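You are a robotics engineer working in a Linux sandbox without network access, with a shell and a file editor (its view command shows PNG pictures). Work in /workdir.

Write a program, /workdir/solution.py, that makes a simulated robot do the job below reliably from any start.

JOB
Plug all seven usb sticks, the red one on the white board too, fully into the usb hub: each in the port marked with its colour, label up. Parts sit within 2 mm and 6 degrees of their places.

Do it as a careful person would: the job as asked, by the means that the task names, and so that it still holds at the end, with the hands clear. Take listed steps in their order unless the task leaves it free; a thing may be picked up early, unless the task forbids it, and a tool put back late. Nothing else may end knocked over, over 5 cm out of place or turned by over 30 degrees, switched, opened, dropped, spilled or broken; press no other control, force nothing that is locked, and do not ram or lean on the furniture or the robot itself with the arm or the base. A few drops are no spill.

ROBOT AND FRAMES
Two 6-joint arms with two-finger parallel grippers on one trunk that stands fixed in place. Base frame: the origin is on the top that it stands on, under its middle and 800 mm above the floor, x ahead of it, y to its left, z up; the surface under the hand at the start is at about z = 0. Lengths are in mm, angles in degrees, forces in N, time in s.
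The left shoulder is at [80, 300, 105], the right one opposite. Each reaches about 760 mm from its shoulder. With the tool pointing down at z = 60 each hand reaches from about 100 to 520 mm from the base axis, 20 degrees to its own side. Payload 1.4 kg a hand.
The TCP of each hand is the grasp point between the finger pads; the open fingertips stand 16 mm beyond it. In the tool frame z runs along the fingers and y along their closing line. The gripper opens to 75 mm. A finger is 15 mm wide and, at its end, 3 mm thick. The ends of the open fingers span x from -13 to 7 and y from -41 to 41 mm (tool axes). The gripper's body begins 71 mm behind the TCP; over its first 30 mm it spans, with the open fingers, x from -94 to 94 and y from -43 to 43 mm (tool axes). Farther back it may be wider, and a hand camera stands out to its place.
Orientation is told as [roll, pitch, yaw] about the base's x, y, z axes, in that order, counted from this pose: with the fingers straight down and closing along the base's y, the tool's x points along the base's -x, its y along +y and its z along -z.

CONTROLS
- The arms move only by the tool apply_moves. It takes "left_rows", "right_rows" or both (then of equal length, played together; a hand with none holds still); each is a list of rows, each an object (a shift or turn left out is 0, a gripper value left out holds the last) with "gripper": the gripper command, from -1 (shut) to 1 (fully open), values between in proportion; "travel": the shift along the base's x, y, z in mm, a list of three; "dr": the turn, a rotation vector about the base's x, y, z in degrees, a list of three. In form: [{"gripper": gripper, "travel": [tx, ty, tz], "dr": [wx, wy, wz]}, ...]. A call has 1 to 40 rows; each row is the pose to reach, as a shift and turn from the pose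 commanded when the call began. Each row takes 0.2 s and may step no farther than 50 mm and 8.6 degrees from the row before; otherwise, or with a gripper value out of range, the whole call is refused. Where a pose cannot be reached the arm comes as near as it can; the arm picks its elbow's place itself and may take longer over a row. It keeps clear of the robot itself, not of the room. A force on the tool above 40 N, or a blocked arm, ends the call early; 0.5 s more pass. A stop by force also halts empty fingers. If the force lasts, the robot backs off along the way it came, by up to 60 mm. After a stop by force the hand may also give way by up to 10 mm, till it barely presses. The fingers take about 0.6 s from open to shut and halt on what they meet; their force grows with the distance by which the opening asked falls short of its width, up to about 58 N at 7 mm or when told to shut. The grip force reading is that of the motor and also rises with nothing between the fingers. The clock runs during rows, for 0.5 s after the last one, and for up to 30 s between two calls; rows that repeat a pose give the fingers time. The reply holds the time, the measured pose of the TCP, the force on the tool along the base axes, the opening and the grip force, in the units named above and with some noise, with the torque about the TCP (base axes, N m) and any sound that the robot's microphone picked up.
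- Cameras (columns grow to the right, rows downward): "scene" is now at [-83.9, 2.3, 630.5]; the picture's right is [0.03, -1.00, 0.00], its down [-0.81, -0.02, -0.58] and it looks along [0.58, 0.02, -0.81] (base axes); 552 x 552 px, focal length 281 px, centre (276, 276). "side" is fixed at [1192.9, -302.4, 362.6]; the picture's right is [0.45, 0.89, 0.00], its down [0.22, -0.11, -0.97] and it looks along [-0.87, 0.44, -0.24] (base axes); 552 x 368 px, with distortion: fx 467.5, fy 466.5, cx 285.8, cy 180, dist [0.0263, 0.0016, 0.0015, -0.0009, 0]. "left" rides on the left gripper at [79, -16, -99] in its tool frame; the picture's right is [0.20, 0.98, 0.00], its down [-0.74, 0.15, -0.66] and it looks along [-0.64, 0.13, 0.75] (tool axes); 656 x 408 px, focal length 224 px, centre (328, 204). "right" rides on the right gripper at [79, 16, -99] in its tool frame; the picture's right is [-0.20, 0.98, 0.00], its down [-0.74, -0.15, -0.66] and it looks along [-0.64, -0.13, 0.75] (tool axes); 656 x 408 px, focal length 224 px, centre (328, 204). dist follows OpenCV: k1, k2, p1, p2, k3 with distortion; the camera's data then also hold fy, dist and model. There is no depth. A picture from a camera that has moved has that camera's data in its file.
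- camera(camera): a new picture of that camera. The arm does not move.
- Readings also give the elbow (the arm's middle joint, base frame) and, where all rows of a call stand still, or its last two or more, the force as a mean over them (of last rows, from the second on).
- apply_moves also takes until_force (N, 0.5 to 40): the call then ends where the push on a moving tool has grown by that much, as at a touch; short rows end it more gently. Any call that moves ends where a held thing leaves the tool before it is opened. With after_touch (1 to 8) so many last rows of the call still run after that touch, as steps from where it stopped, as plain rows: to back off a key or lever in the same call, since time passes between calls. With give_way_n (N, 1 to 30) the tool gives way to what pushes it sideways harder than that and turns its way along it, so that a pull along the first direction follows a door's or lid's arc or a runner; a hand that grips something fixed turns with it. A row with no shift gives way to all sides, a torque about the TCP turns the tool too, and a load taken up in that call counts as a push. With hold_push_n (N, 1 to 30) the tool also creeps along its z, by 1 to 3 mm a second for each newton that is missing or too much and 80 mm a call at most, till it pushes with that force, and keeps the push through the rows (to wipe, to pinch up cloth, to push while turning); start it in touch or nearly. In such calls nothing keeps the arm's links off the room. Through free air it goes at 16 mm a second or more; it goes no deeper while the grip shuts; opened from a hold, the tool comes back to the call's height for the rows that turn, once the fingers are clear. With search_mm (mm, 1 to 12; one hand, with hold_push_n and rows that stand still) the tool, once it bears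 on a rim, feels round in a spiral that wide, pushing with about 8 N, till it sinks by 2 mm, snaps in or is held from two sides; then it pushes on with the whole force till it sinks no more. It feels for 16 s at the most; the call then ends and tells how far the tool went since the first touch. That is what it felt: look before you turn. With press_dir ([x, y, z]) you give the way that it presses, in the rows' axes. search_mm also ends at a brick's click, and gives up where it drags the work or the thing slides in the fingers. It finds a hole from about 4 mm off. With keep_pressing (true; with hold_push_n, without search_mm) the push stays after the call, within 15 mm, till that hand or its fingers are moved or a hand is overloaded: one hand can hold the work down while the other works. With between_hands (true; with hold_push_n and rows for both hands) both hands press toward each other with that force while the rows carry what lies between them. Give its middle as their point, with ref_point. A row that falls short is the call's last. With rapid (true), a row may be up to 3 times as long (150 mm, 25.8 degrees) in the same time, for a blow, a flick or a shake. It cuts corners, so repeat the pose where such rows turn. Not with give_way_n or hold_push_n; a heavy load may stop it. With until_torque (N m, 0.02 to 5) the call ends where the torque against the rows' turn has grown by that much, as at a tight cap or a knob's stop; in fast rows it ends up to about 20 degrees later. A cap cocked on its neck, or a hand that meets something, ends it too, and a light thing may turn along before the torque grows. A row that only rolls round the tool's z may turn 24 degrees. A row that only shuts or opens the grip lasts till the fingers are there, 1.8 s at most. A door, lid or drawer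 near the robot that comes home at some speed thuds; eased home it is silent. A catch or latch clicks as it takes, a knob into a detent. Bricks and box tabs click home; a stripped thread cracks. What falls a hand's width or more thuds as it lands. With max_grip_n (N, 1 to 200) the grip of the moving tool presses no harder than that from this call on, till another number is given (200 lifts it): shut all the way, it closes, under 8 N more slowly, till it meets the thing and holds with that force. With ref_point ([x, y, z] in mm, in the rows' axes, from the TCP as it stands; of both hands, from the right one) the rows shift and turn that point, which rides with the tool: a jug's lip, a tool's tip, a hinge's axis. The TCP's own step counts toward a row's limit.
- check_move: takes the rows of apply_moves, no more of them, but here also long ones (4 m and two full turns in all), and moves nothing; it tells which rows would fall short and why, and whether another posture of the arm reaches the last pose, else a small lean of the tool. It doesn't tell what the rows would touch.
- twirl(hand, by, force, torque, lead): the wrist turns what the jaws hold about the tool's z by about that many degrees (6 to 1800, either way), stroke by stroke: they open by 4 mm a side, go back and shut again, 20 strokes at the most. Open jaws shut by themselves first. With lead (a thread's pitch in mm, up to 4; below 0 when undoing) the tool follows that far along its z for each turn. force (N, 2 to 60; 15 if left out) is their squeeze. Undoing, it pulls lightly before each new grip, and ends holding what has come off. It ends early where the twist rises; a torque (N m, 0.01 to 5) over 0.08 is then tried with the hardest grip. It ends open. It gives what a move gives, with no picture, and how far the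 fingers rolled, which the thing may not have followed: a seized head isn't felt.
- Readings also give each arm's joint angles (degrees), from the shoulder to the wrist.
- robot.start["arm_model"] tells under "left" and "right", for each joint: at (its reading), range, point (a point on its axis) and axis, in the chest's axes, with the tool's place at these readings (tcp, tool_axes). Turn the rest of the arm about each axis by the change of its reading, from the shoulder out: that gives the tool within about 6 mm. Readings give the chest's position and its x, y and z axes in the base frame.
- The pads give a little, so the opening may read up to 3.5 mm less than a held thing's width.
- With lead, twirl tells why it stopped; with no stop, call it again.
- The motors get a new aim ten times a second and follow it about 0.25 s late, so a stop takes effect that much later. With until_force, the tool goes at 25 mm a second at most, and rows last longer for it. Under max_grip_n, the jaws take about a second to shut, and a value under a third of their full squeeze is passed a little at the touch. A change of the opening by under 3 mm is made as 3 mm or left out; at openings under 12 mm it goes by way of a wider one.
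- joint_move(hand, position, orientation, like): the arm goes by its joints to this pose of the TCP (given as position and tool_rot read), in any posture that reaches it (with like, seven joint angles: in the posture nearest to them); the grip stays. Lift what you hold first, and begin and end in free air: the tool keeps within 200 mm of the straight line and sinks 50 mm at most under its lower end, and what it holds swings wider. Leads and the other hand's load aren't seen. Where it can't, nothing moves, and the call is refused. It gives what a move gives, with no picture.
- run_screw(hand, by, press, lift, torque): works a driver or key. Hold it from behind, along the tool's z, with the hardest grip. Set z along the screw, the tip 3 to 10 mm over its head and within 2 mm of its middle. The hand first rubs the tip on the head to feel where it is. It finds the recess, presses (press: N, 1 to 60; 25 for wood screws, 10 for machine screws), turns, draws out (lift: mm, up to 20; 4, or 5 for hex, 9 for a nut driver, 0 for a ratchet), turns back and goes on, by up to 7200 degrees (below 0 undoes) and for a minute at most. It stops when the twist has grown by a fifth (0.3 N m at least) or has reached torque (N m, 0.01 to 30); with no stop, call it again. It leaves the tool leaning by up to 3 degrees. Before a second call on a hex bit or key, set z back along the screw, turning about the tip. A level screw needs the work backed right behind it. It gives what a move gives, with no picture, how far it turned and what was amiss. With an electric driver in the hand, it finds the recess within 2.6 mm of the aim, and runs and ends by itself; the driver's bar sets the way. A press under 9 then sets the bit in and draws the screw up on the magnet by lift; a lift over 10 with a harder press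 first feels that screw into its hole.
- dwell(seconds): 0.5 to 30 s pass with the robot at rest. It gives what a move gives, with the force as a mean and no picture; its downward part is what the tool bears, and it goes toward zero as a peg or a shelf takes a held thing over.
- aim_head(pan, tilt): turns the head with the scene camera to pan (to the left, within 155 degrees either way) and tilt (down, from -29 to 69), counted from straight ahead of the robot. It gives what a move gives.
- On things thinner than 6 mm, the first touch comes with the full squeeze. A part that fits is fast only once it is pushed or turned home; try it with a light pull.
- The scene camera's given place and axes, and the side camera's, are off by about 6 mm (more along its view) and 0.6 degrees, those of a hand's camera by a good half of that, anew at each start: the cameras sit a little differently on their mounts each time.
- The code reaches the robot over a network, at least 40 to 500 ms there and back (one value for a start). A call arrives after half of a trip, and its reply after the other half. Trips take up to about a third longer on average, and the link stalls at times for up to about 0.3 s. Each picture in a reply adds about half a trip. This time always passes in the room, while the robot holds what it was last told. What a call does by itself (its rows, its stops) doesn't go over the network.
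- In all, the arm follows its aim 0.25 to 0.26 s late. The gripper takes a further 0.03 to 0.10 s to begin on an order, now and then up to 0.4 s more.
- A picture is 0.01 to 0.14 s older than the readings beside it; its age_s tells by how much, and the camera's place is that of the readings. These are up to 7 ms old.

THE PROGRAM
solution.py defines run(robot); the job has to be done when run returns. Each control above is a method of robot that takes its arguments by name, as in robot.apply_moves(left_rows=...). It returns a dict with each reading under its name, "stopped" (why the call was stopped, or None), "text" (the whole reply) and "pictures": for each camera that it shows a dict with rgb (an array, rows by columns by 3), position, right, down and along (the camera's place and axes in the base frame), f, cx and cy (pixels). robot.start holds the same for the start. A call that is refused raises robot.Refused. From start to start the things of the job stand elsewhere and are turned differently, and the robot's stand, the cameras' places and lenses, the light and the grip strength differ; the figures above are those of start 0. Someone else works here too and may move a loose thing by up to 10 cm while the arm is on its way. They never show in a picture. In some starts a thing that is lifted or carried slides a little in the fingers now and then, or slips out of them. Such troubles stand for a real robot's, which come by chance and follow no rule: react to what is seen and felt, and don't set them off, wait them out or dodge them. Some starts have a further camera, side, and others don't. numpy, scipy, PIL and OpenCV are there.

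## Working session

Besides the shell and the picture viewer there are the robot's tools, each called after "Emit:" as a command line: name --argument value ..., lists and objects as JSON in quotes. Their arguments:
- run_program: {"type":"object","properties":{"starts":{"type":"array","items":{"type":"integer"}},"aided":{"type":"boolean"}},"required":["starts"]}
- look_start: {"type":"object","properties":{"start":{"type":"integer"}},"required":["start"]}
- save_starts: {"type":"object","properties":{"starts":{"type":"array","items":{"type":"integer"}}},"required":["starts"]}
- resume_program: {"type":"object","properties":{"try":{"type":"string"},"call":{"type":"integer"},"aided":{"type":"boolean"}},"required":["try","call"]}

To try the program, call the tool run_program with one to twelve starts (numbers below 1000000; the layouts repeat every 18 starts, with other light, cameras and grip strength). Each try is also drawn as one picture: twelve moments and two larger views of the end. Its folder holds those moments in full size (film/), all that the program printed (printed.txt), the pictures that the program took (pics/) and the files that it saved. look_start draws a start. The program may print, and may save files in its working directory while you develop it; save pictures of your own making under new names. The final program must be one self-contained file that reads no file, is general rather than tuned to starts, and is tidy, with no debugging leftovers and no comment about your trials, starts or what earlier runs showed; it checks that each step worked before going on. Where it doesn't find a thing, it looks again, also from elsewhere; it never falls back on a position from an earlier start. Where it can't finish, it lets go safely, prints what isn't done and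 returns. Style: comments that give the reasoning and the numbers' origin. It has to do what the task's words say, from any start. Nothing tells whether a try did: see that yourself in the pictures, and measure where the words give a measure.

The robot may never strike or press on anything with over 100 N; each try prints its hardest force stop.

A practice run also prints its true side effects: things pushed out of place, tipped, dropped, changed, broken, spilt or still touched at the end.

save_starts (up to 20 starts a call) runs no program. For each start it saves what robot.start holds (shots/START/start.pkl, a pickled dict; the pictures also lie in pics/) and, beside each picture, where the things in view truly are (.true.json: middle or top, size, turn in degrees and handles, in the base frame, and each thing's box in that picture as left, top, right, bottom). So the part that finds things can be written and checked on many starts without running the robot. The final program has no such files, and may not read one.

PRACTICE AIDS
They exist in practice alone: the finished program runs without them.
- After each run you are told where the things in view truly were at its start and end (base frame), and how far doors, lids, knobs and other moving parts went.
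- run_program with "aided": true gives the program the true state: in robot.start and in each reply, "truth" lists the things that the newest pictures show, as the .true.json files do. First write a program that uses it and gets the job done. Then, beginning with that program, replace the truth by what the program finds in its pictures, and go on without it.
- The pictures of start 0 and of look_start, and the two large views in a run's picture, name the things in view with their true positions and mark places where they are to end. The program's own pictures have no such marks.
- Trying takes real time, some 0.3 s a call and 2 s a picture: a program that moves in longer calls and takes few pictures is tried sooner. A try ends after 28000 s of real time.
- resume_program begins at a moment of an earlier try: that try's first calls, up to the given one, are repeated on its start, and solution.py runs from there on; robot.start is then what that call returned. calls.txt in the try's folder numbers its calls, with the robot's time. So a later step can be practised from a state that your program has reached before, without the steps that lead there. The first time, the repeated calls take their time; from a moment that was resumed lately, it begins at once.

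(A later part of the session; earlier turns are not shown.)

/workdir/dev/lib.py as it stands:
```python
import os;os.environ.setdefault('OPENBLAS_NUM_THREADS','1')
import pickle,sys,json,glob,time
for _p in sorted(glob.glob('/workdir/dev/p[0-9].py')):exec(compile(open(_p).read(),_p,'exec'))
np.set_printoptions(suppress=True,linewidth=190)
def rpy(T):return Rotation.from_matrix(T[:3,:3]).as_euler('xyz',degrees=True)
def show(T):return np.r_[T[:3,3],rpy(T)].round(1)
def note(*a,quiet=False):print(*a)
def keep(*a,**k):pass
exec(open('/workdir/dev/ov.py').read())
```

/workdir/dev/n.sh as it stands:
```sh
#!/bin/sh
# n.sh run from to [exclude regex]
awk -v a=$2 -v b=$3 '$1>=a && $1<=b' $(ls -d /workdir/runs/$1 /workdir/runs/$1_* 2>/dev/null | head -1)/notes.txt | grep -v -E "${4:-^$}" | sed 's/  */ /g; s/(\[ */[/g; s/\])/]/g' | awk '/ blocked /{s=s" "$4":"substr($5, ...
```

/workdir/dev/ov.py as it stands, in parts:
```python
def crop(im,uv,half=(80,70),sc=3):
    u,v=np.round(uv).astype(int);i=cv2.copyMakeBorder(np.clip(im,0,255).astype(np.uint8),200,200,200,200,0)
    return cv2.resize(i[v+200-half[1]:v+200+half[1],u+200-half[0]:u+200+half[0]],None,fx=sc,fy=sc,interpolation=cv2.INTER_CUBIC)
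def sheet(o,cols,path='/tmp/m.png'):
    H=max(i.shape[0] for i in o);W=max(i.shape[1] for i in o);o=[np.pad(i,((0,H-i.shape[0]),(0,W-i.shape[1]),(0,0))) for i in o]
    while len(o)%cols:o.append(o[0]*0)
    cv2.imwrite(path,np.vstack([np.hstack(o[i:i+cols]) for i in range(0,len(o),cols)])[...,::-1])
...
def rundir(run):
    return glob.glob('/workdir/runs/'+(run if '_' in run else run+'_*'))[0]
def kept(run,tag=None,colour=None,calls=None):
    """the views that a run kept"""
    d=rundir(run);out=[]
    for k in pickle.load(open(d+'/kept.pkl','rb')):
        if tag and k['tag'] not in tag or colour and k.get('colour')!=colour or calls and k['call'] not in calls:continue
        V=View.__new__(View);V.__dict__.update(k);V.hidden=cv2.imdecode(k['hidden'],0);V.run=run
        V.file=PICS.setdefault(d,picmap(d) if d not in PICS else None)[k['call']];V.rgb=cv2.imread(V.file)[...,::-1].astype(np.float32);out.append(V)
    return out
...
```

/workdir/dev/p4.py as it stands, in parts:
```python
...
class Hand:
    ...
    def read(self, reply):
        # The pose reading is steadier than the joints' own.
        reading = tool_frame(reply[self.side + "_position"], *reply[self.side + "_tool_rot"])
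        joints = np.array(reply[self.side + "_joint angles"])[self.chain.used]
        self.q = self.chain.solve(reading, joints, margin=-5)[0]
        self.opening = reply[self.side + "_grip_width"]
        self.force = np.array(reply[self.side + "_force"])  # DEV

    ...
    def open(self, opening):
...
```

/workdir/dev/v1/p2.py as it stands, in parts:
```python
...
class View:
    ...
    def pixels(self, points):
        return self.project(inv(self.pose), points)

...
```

View /tmp/m.png

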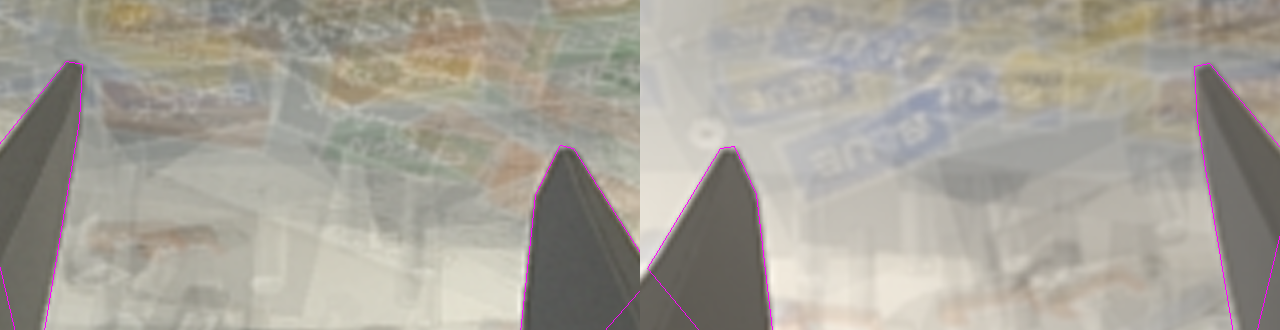

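```bash
cd /workdir; cat > /tmp/a.py <<'E'
exec(open('/workdir/dev/lib.py').read())
o=[]
for V in kept('019_start5',calls=(310,336)):o.append(np.clip(V.rgb,0,255).astype(np.uint8)[::-1,::-1]);print(V.call,show(V.pose),show(V.S))
V=kept('019_start5',('survey',))[0];o.append(crop(V.rgb,V.pixels((70,-30,10)),(82,51),4))
V=kept('019_start11',calls=(315,))
for V in kept('019_start11',('load',),'blue')[:1]:o.append(np.clip(V.rgb,0,255).astype(np.uint8)[::-1,::-1])
sheet(o,2)
L=pickle.load(open(rundir('019_start5')+'/log.pkl','rb'))
for n,k,o in L:
    if n=='apply_moves' and o['call'] in(309,311,312):print(o['call'],o['right_position'],o['right_tool_rot'],o['right_force'],o['right_moment'],o['right_elbow'],o['text'].split('\n')[-1][:200])
E
python3 /tmp/a.py; dev/n.sh 019_start1 300 321 "plan|leads"
```

```text
310 [ 153.2 -144.   135.5  130.9   -1.9 -148.2] [109.  -70.4   6.9   0.    0.  -46.8]
336 [ 168.2 -160.8  117.1  121.3   -4.  -147.5] [109.  -72.1   7.3   0.    0.  -46.5]
309 [103.7, -90.1, 41.7] [4.8, -4.6, 127.8] [0.7, 1.2, 0.9] [0.0, 0.0, -0.03] [61.2, -292.0, 369.0] head pan, tilt: [5.0, 55.6]
311 [101.4, -84.8, 31.1] [4.6, -6.9, 128.1] [5.2, -5.4, 15.9] [1.17, 1.41, 0.19] [60.9, -290.9, 369.1] head pan, tilt: [5.0, 55.6]
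312 [100.5, -88.5, 36.7] [5.1, -5.8, 128.1] [0.4, -2.2, -1.2] [0.11, 0.16, 0.02] [61.1, -292.2, 369.1] head pan, tilt: [5.0, 55.6]
 302 792 inspect blue 0.84 ((0.27), [-0.2, -0.4, 0.2, -0.5, -0.5, 0. ])
 303 795 ground 5 -0.3 z 1.4 [-0.3 -0.4 0.9]
 308 802 grasp [ 0.3 0.5 -0.4 0.2 0.1 -0.1] 18.5 [-0.7 -0.6 0.6]
 314 812 load blue [0.64, 0.48, 0.43] False ((0.61), [-0. , 0.7, 0. , 0.7, 0.4, 0.9])
 314 812 hub None
 315 815 set [ 0.4 -0. -7. -0.6 0.3 -0.1] [0.4 0.9 4.3]
 321 831 spot blue 0.65 [ 2. -1. 1.] 1 ((2.75), (0.6), 'blue')
 321 831 blue left (0, -8, 0) to blue
```

View /tmp/m.png

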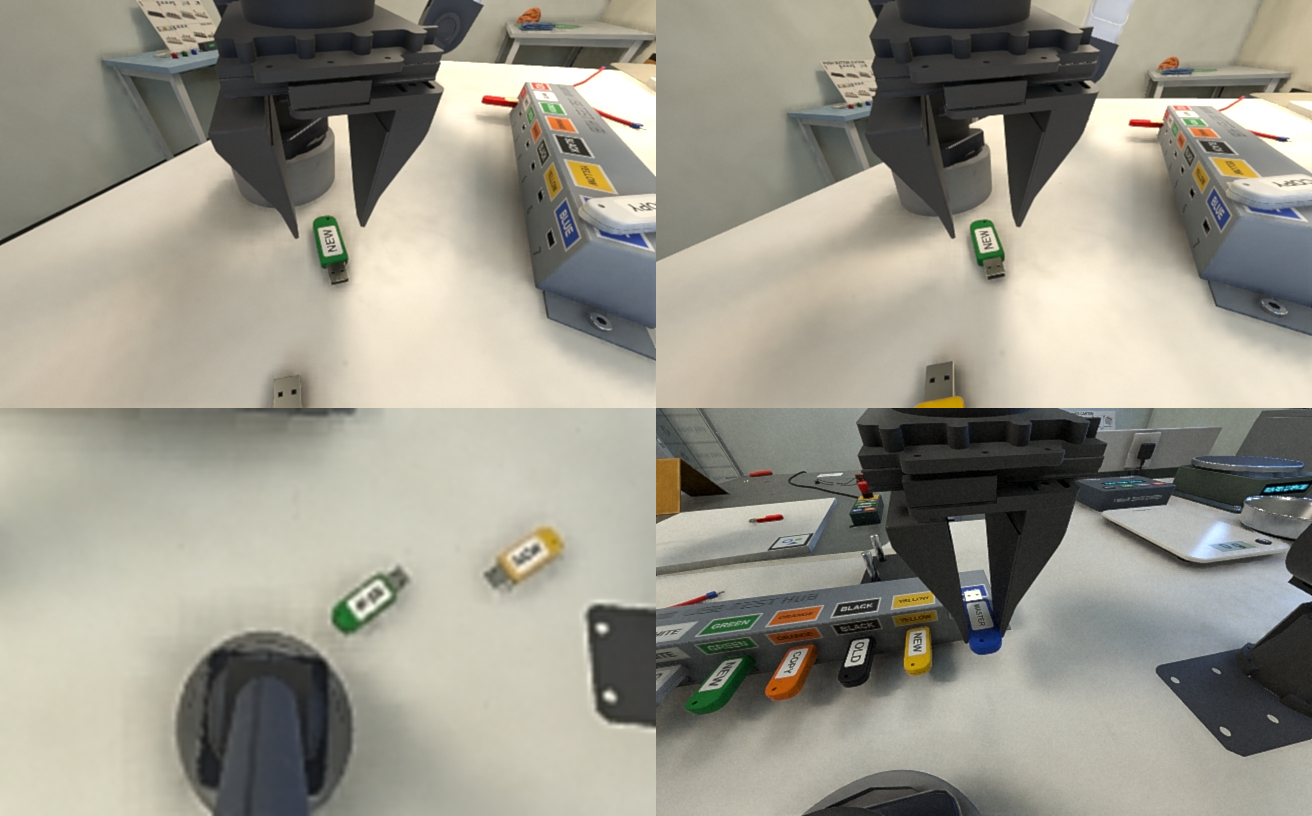

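```bash
cd /workdir; wc -l dev/p*.py dev/rec.py; cat dev/mk.sh dev/n.sh dev/ed.py
```

```text
   40 dev/p0.py
  149 dev/p1.py
  308 dev/p2.py
  234 dev/p3.py
  342 dev/p4.py
  199 dev/p5.py
  447 dev/p6.py
   36 dev/rec.py
 1755 total
#!/bin/sh
# dev build: mk.sh [extra.py]
cd /workdir; cat dev/p[0-9].py dev/rec.py $1 > solution.py; python3 -c "import solution"
#!/bin/sh
# n.sh run from to [exclude regex]
awk -v a=$2 -v b=$3 '$1>=a && $1<=b' $(ls -d /workdir/runs/$1 /workdir/runs/$1_* 2>/dev/null | head -1)/notes.txt | grep -v -E "${4:-^$}" | sed 's/  */ /g; s/(\[ */[/g; s/\])/]/g' | awk '/ blocked /{s=s" "$4":"substr($5,1,1)$6$7$8;next}{if(s)print " BLOCKED",s;s="";print}' | cut -c1-${W:-190}
import re
def sub(path, old, new, count=1):
    s=open(path).read()
    assert s.count(old)>=1, (path, old[:60])
    assert count!=1 or s.count(old)==1, ('many', path, old[:60])
    open(path,'w').write(s.replace(old,new))
def between(path, first, last, new):
    s=open(path).read()
    assert s.count(first)==1,(path,first,s.count(first))
    a=s.index(first); b=s.index(last,a) if last else len(s)
    open(path,'w').write(s[:a]+new+s[b:])
```

```bash
cd /workdir; cat dev/p0.py dev/p1.py dev/p2.py
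```

```text
"""Plugs seven usb sticks into the ports of their colour."""
import contextlib
import copy
import itertools

import cv2
import numpy as np
from scipy.optimize import least_squares, linear_sum_assignment
from scipy.spatial.transform import Rotation
from scipy.special import ndtr

COLOURS = ("red", "white", "green", "orange", "black", "yellow", "blue")
# Print colours as sRGB, read off the labels and scaled so that white is 1.
TINT = {"red": (0.88, 0.12, 0.12), "white": (1.0, 1.0, 1.0), "green": (0.13, 0.58, 0.22),
        "orange": (0.98, 0.47, 0.11), "black": (0.15, 0.15, 0.16), "yellow": (0.98, 0.77, 0.12),
        "blue": (0.13, 0.29, 0.77)}

# Hub frame: on the table under the middle port, x into the hub, z up. All sizes come from
# a bundle adjustment of hand camera pictures.
PORT_PITCH = 46.0
PORT_Z = 23.0
HUB_SIZE = (51.0, 320.0, 46.0)

# Stick frame: middle of the body's front face, x toward the plug, z toward the label.
BODY_LENGTH = 43.5
BODY_HALF_WIDTH = 9.35
BODY_HALF_HEIGHT = 4.0
PLUG_LENGTH = 13.5
PLUG_HALF_WIDTH = 5.95
PLUG_HALF_HEIGHT = 1.9
LABEL_X = -17.4
STICK_MIDDLE = (PLUG_LENGTH - BODY_LENGTH) / 2

# One finger in the tool frame as (x, distance outward from its pad, z), measured in the hands'
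# own pictures. It is a thin blade that widens toward -x like a wedge.
TIP = np.array([2.0, 0.0, 14.3])
BLADE = np.array([(7, 0, 14.3), (7, 2.3, 14.3), (-3.5, 0, 14.3), (-3.5, 2.4, 14.3),
                  (6, 0, -12), (6, 8.2, -12), (-28.5, 0, -12), (-28.5, 3, -12)])
SHANK = np.array([*BLADE[4:], (10, 23, -55), (10, 23, -78), (10, 0, -78), (-50, 0, -38), (-50, 12, -50),
                  (-75, 0, -78)])
# ---------------------------------------------------------------------------- geometry

FINGERS_DOWN = np.diag([-1.0, 1.0, -1.0])


def frame(position=(0, 0, 0), roll=0.0, pitch=0.0, yaw=0.0):
    T = np.eye(4)
    T[:3, :3] = Rotation.from_euler("xyz", (roll, pitch, yaw), degrees=True).as_matrix()
    T[:3, 3] = position
    return T


def tool_frame(position, roll=0.0, pitch=0.0, yaw=0.0):
    T = frame(position, roll, pitch, yaw)
    T[:3, :3] = T[:3, :3] @ FINGERS_DOWN
    return T


def inv(T):
    out = np.eye(4)
    out[:3, :3] = T[:3, :3].T
    out[:3, 3] = -T[:3, :3].T @ T[:3, 3]
    return out


def carry(T, points):
    return np.asarray(points, float) @ T[:3, :3].T + T[:3, 3]


def nudge(x):
    """The frame for a shift (mm) and a rotation vector (degrees)."""
    T = np.eye(4)
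    T[:3, :3] = cv2.Rodrigues(np.radians(np.asarray(x[3:6], float)))[0]
    T[:3, 3] = x[:3]
    return T


def turn_of(R):
    return Rotation.from_matrix(R[:3, :3]).as_rotvec(degrees=True)


def offset(T):
    """The inverse of nudge."""
    return np.r_[T[:3, 3], turn_of(T)]


def gap(goal, now):
    """Shift and turn along the base axes that lead from one pose to another."""
    return np.r_[goal[:3, 3] - now[:3, 3], turn_of(goal[:3, :3] @ now[:3, :3].T)]


def moved(T, step):
    """The inverse of gap."""
    out = nudge(np.r_[0, 0, 0, step[3:]]) @ T
    out[:3, 3] = T[:3, 3] + step[:3]
    return out


def heading(T):
    return float(np.degrees(np.arctan2(T[1, 0], T[0, 0])))


def wrap(angle):
    return (angle + 180.0) % 360.0 - 180.0


def raised(T, dz):
    return frame((0, 0, dz)) @ T


def fingers(shape, opening):
    """The corners of a finger part for both fingers, in the tool frame."""
    half = shape + (0, opening / 2, 0)
    return half, half * (1, -1, 1)


def carry_each(T, points):
    """carry for a stack of frames."""
    return points @ T[..., :3, :3].swapaxes(-1, -2) + T[..., None, :3, 3]


class Chain:
    """An arm's joints, from the model that the robot gives at the start. All methods take stacks."""

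    def __init__(self, model, chest):
        self.used = [i for i, axis in enumerate(model["axis"]) if np.any(axis)]
        self.at = np.array(model["at"])[self.used]
        self.low, self.high = np.array(model["range"], float)[self.used].T
        # The elbow is straight at a reading of 14 degrees; the arm is kept from snapping through.
        self.low[2] = 20
        axes = np.array(model["axis"])[self.used]
        self.axes = axes / np.linalg.norm(axes, axis=1, keepdims=True)
        self.points = np.array(model["point"])[self.used] + chest
        self.tool = frame(np.array(model["tcp"]) + chest)
        self.tool[:3, :3] = Rotation.from_matrix(np.array(model["tool_axes"]).T).as_matrix()
        self.cross = np.array([np.cross(np.eye(3), axis) for axis in self.axes])
        self.foot = self.points[0, :2]

    def forward(self, q):
        """The tool's pose, and a point and the direction of each joint's axis."""
        angles = np.radians(q - self.at)[..., None, None]
        turns = np.eye(3) + np.sin(angles) * self.cross + (1 - np.cos(angles)) * (self.cross @ self.cross)
        links = np.zeros((*turns.shape[:-2], 4, 4))
        links[..., :3, :3], links[..., 3, 3] = turns, 1
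        links[..., :3, 3] = self.points - (turns @ self.points[..., None])[..., 0]
        for i in range(1, 6):
            links[..., i, :, :] = links[..., i - 1, :, :] @ links[..., i, :, :]
        points, axes = ((links[..., :3, :3] @ v[..., None])[..., 0] for v in (self.points, self.axes))
        return links[..., 5, :, :] @ self.tool, points + links[..., :3, 3], axes

    def weight_torques(self, q):
        """Torques (N m) of the links' weights, with masses (kg) usual for an arm of this size."""
        _, points, axes = self.forward(q)
        torques = np.zeros(np.shape(q))
        for last, ends, mass in ((1, [1, 2], 1.5), (2, [2, 3], 1.0), (3, [4], 0.45), (5, [5], 0.9)):
            arm = (points[..., ends, :].mean(-2, keepdims=True) - points) / 1000
            torques += 9.81 * mass * (axes[..., 1] * arm[..., 0] - axes[..., 0] * arm[..., 1]) * (np.arange(6) <= last)
        return torques

    def first_guess(self, T):
        """The starting posture, swung toward the tool pose T."""
        wrist = carry_each(T, np.array([(-44, 0, -170)]))[..., 0, :2] - self.foot
        bearing = np.degrees(np.arctan2(wrist[..., 1], wrist[..., 0]))
        yaw = np.degrees(np.arctan2(-T[..., 1, 0], -T[..., 0, 0]))
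        q = np.tile(self.at, (*bearing.shape, 1))
        q[..., 0], q[..., 5] = bearing * self.axes[0, 2], wrap(yaw - bearing) * np.sign(self.axes[5, 2])
        return q

    def solve(self, T, q, bend=lambda q: 0, margin=0.0):
        """The joint angles from q on that come nearest to T, and the miss in mm or degrees.

        bend(q) is what the true angles have over q. The joints keep margin degrees from their limits.
        """
        low, high = self.low + margin, self.high - margin
        q = np.clip(np.broadcast_to(q, (*T.shape[:-2], 6)), low, high)
        for _ in range(18):
            now, points, axes = self.forward(q + bend(q))
            turn = np.degrees(np.cross(now[..., :3, :3], T[..., :3, :3], axis=-2).sum(-1) / 2)
            miss = np.concatenate([T[..., :3, 3] - now[..., :3, 3], turn], -1)
            size = np.linalg.norm(miss, axis=-1)
            if size.max() < 0.02:
                break
            J = np.concatenate([np.radians(np.cross(axes, now[..., None, :3, 3] - points)), axes], -1)
            pull = (J @ miss[..., None])[..., 0]
            J[((q <= low) & (pull < 0)) | ((q >= high) & (pull > 0))] = 0
            damping = (0.001 + 0.01 * size)[..., None, None] * np.eye(6)
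            step = np.linalg.solve(J @ J.swapaxes(-1, -2) + damping, J @ miss[..., None])[..., 0]
            q = np.clip(q + step / np.maximum(1, np.abs(step).max(-1, keepdims=True) / 25), low, high)
        return q, size
# ---------------------------------------------------------------------------- pictures

BLUR = 0.6  # px; the width of an edge in a sharp picture
HUE_GAIN = 2.2


def camera_pose(picture):
    T = frame(picture["position"])
    axes = np.c_[picture["right"], picture["down"], picture["along"]]
    T[:3, :3] = Rotation.from_matrix(axes).as_matrix()
    return T


class View:
    """A picture, the pose of its camera and the pixels that the gripper covers."""

    def __init__(self, picture, pose):
        self.rgb = np.asarray(picture["rgb"], np.float32)
        self.f = picture["f"]
        self.centre = np.array([picture["cx"], picture["cy"]]) - 0.5
        self.pose = pose
        self.hidden = np.zeros(self.rgb.shape[:2], np.uint8)

    def project(self, T, points):
        """Pixels of points in a frame whose pose in the camera's frame is T."""
        q = carry(T, points)
        return q[..., :2] / np.maximum(q[..., 2:], 5.0) * self.f + self.centre

    def pixels(self, points):
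        return self.project(inv(self.pose), points)

    def rays(self, box):
        u, v = np.meshgrid(np.arange(box[0], box[2]), np.arange(box[1], box[3]))
        return np.stack([(u - self.centre[0]) / self.f, (v - self.centre[1]) / self.f,
                         np.ones(u.shape)], -1)

    def box_round(self, uv, margin=0):
        """The box round some pixels, cut to the picture, or None if little of it is left."""
        low = np.maximum(np.floor(uv.min(0)) - margin, 0).astype(int)
        high = np.minimum(np.ceil(uv.max(0)) + margin + 1, self.hidden.shape[::-1]).astype(int)
        return (*low, *high) if (high - low).min() > 4 else None

    def hide(self, T, corners, margin):
        hull = outline_of(self.project(T, corners))
        cv2.fillConvexPoly(self.hidden, hull, 1)
        cv2.polylines(self.hidden, [hull], True, 1, 2 * margin)

    def flatten(self, z, x_range, y_range, step, blind=()):
        """The picture laid onto a level plane (rows along x), and where that is valid.

        blind holds the corners of things that are to be left out.
        """
        x, y = np.meshgrid(np.arange(*x_range, step), np.arange(*y_range, step), indexing="ij")
        uv = self.pixels(np.stack([x, y, np.full(x.shape, z)], -1)).astype(np.float32)
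        valid = 1 - self.hidden
        for corners in blind:
            cv2.fillConvexPoly(valid, outline_of(self.pixels(corners)), 0)
        image = cv2.remap(self.rgb, uv, None, cv2.INTER_LINEAR, borderMode=cv2.BORDER_REPLICATE)
        return image, cv2.remap(valid, uv, None, cv2.INTER_NEAREST) > 0


def outline_of(uv):
    return cv2.convexHull(np.round(uv).astype(np.int32))


def cut(image, box):
    return image[box[1]:box[3], box[0]:box[2]]


def on_plane(T, rays, axis, level):
    """Where rays meet a plane of the frame whose pose in the camera's frame is T."""
    back = inv(T)
    d = rays @ back[:3, :3].T
    reach = (level - back[axis, 3]) / np.where(np.abs(d[..., axis]) < 1e-4, 1e-4, d[..., axis])
    return back[:3, 3] + d * np.abs(reach)[..., None]


def cover(distance, blur):
    """How much of each pixel a shape covers, given the signed distance from its outline."""
    slope = np.hypot(*np.gradient(distance))
    return ndtr(-distance / (np.maximum(slope, 1e-3) * blur))


def band(x, half, blur):
    return ndtr((half - x) / blur) - ndtr((-half - x) / blur)


def rounded_box(x, y, half_x, half_y, radius):
    qx, qy = np.abs(x) - half_x + radius, np.abs(y) - half_y + radius
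    return np.hypot(np.maximum(qx, 0), np.maximum(qy, 0)) + np.minimum(np.maximum(qx, qy), 0) - radius


def high_pass(image, mask, sigma):
    """The image less its local mean over the mask: shading and soft shadows drop out."""
    weight = mask.astype(np.float32)[..., None]
    sums = cv2.GaussianBlur(np.dstack([image * weight, weight]), (0, 0), sigma)
    return (image - sums[..., :-1] / (sums[..., -1:] + 1e-6)) * weight


def contrast(image, mask, sigma):
    """Local colour ratios, which are the same in light and in shade; hue counts more than brightness."""
    logs = np.log(np.asarray(image, np.float32) + 25)
    return high_pass(HUE_GAIN * logs - (HUE_GAIN - 1) * logs.mean(-1, keepdims=True), mask, sigma)


def likeness(image, mask, template, weights):
    """How like the template each place of the image is: 1 for the same, 0 for unrelated.

    Unlike a correlation, this also asks for the right strength of contrast. A place that is
    mostly hidden scores low.
    """
    energy = (template ** 2).sum(-1) * weights
    product = cv2.matchTemplate(image, template * weights[..., None], cv2.TM_CCORR)
    energies = cv2.matchTemplate(np.dstack([(image ** 2).sum(-1), mask.astype(np.float32)]),
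                                 np.dstack([weights, energy]), cv2.TM_CCORR)
    return 2 * product / np.maximum(energies, 1.5 * energy.sum() + 1e-3)


def within(spread, fixed=np.zeros(6)):
    """The stiffness that keeps a pose within spread (mm, degrees), and a sum of its parts fixed."""
    return np.diag(1 / np.asarray(spread, float) ** 2) + 100 * np.outer(fixed, fixed)


def match_layers(patches, T, stiffness, prior, rounds):
    """Moves the pose T until drawn layers explain the picture's patches best.

    A patch is (pixel colours, draw), where draw(T) gives one column per layer. The layers'
    colours are solved anew at each step, so light and colour cast do not matter. stiffness
    ties T to the pose prior. Returns the pose, its information matrix, and each patch's layer
    colours and misfit.
    """
    weights = [np.ones((len(colours), 1)) for colours, _ in patches]
    for _ in range(rounds):
        information, pull, results = np.zeros((6, 6)), np.zeros(6), []
        for k, (colours, draw) in enumerate(patches):
            layers = draw(T)
            for _ in range(2):
                weighted = layers * weights[k]
                solver = np.linalg.solve(weighted.T @ layers + 1e-3 * np.eye(layers.shape[1]), weighted.T)
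                paint = solver @ colours
                rest = colours - layers @ paint
                size = np.sqrt((rest ** 2).mean(1, keepdims=True))
                noise = 1.5 * np.median(size) + 0.02 * colours.std(0).mean() + 0.3
                weights[k] = 1 / (1 + (size / (3 * noise)) ** 2)
            J = []
            for step in 0.02 * np.eye(6):
                change = (draw(T @ nudge(step)) - layers) @ paint / 0.02
                J.append((change - layers @ (solver @ change)).ravel())
            J = np.array(J)
            # Neighbouring pixels and the three channels err together: count one in 30.
            trusted = J * np.repeat(weights[k][:, 0], 3) / (30 * noise ** 2)
            information += trusted @ J.T
            pull += trusted @ rest.ravel()
            results.append((paint, np.sqrt((rest ** 2).mean() / (colours.var(0).mean() + 1e-6))))
        step = np.linalg.solve(information + stiffness, pull - stiffness @ offset(inv(prior) @ T))
        T = T @ nudge(step)
        if np.abs(step).max() < 0.02:
            break
    return T, information, results


# ---------------------------------------------------------------------------- the hub

class Mark:
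    """A printed rectangle with a white rim on the hub's front (normal 0) or top (normal 2)."""

    def __init__(self, centre, normal, half, rim, tint, text):
        self.centre, self.normal, self.half = np.array(centre, float), normal, np.array(half)
        self.rim, self.tint, self.text = rim, np.array(tint), text

    def local(self, T, rays):
        hit = on_plane(T, rays, self.normal, self.centre[self.normal]) - self.centre
        return hit[..., 1], hit[..., 2 - self.normal]

    def layers(self, T, rays):
        a, b = self.local(T, rays)
        blur_a, blur_b = (np.hypot(*np.gradient(c)) * BLUR for c in (a, b))
        shapes = [band(a, ha, blur_a) * band(b, hb, blur_b) for ha, hb in (self.half, self.half - self.rim)]
        return np.stack([np.ones(a.shape), *shapes, a / 20], -1)

    def window(self, view, T):
        """Box, rays and mask of the pixels round the rim; None if they are mostly unseen."""
        corners = np.zeros((4, 3))
        corners[:, [1, 2 - self.normal]] = np.array([(1, 1), (1, -1), (-1, -1), (-1, 1)]) * (self.half + 1.9)
        corners += self.centre
        sight = inv(T)[:3, 3] - self.centre
        facing = sight[self.normal] * (self.normal - 1) / np.linalg.norm(sight)
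        uv = view.project(T, corners)
        box = view.box_round(uv)
        if facing < 0.2 or box is None or uv.min() < 0 or (uv >= view.hidden.shape[::-1]).any():
            return None
        rays = view.rays(box)
        a, b = np.abs(self.local(T, rays))
        mask = (a < self.half[0] + 1.9) & (b < self.half[1] + 1.9)
        mask &= (a > self.half[0] - self.rim - 1.6) | (b > self.text)
        seen = mask & (cut(view.hidden, box) == 0)
        return (box, rays, seen) if seen.sum() > max(40, 0.7 * mask.sum()) else None


def port_y(colour, order):
    return (3 - order.index(colour)) * PORT_PITCH


def hub_marks(order):
    marks = []
    for colour in order:
        y = port_y(colour, order)
        marks += [Mark((-0.1, y, PORT_Z), 0, (7.24, 3.6), 1.45, (0, 0, 0), -1),
                  Mark((0, y, PORT_Z + 14.0), 0, (17.95, 6.16), 1.29, TINT[colour], 3.6),
                  Mark((14.26, y, PORT_Z + 23.15), 2, (18.14, 9.95), 1.7, TINT[colour], 6.0)]
    return marks


def mark_scores(view, T, mark, radius):
    """The correlation of a drawn mark with the picture, for shifts up to radius."""
    window = mark.window(view, T)
    if window is None:
        return None
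    box, rays, mask = window
    # The hub's grey is about half as bright as the white rims.
    drawn = mark.layers(T, rays)[..., :3] @ np.array([np.full(3, 0.5), np.full(3, 0.5), mark.tint - 1])
    padded = cv2.copyMakeBorder(view.rgb, *[radius] * 4, cv2.BORDER_REPLICATE)
    area = cut(padded, np.array(box) + (0, 0, 2 * radius, 2 * radius))
    scores = cv2.matchTemplate(area, drawn.astype(np.float32), cv2.TM_CCOEFF_NORMED,
                               mask=mask.astype(np.float32))
    return np.clip(np.nan_to_num(scores, posinf=0, neginf=0), 0, 1)


def fit_hub(view, T, marks, radius):
    """The hub's pose in the camera's frame, its information matrix and a score, or None.

    T is a guess that is good to radius pixels. The marks first vote for a common shift and
    turn of the picture, then each finds its own place, and last all rims are fitted at once.
    """
    for radius in (radius, 3):
        found = [(mark, scores) for mark in marks for scores in [mark_scores(view, T, mark, radius)]
                 if scores is not None]
        if len(found) < 4:
            return None
        centres = np.array([mark.centre for mark, _ in found])
        uv = view.project(T, centres)
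        across = (uv - uv.mean(0))[:, ::-1] * (-1, 1)
        widened = [cv2.dilate(scores, np.ones((5, 5))) ** 3 for _, scores in found]
        best = (-1.0, None)
        for twist in np.linspace(-1, 1, 9) * radius / 400:
            for zoom in np.linspace(-1, 1, 5) * radius / 400:
                shifts = twist * across + zoom * (uv - uv.mean(0))
                votes = sum(cv2.warpAffine(w, np.c_[np.eye(2), -shift], w.shape) for w, shift in zip(widened, shifts))
                if votes.max() > best[0]:
                    best = (votes.max(), shifts + cv2.minMaxLoc(votes)[3])
        good, places, score = [], [], 0.0
        for k, ((_, scores), expected) in enumerate(zip(found, best[1])):
            v, u = np.indices(scores.shape)
            _, peak, _, at = cv2.minMaxLoc(scores * (np.hypot(u - expected[0], v - expected[1]) < 4.5))
            if peak > 0.6:
                good.append(k)
                places.append(uv[k] + at - radius)
                score += max(0.0, peak - 0.75)
        if len(good) < 4:
            return None
        middle = frame(centres[good].mean(0))

        def misses(x):
            moved = T @ middle @ nudge(x) @ inv(middle)
            return np.r_[(view.project(moved, centres[good]) - places).ravel(), x / (10, 10, 10, 2, 2, 2)]

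        T = T @ middle @ nudge(least_squares(misses, np.zeros(6), loss="soft_l1").x) @ inv(middle)
    patches = []
    for k in good:
        window = found[k][0].window(view, T)
        if window is not None:
            box, rays, mask = window
            patches.append((cut(view.rgb, box)[mask], lambda P, m=found[k][0], r=rays, s=mask: m.layers(P, r)[s]))
    for _ in range(2):
        if len(patches) < 4:
            return None
        T, information, results = match_layers(patches, T, within((10, 10, 10, 2, 2, 2)), T, 4)
        patches = [patch for patch, (_, misfit) in zip(patches, results) if misfit < 0.5]
    return (T, information, score) if len(patches) >= 4 else None


def find_hub(view):
    """The hub's rough pose and the order of its colours from a far picture, or None.

    The picture is laid onto the plane of the hub's top. There the hub is a row of seven
    labels, each of another colour, in front of a grey strip that serves to cancel the light.
    """
    step, corner = 2.0, np.array([60, -450])
    image, _ = view.flatten(HUB_SIZE[2], (corner[0], 560), (corner[1], 450), step)
    mean = np.log(cv2.blur(image, (13, 7)) + 5)
    contrast = mean - np.roll(cv2.blur(mean, (15, 1)), -10, 0)
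    # White letters cover 0.2 to 0.5 of a label, and the hub's grey is 0.66 of white.
    tints = np.array([TINT[c] for c in COLOURS], np.float32)[:, None, None]
    scores = np.max([np.exp(-((contrast - np.log((white + (1 - white) * tints) / 0.66)) ** 2).sum(-1) / 0.2)
                     for white in (0.2, 0.35, 0.5)], 0)
    size = scores.shape[:0:-1]
    best = (0.75, None)
    for yaw in np.arange(-15, 16):
        shifts = np.outer((3 - np.arange(7)) * PORT_PITCH / step, frame(yaw=yaw)[1::-1, 1])
        slots = np.array([[cv2.warpAffine(score, np.c_[np.eye(2), -shift], size) for score in scores]
                          for shift in shifts])
        u, v = cv2.minMaxLoc(slots.max(0).sum(0) + slots.max(1).sum(0))[3]
        chosen = linear_sum_assignment(-slots[:, :, v, u])
        score = slots[:, :, v, u][chosen].mean()
        if score > best[0]:
            pose = frame((*(corner + step * np.array([v, u])), 0), yaw=yaw) @ frame((-14.26, 0, 0))
            best = (score, (pose, tuple(COLOURS[k] for k in chosen[1])))
    return best[1]
```

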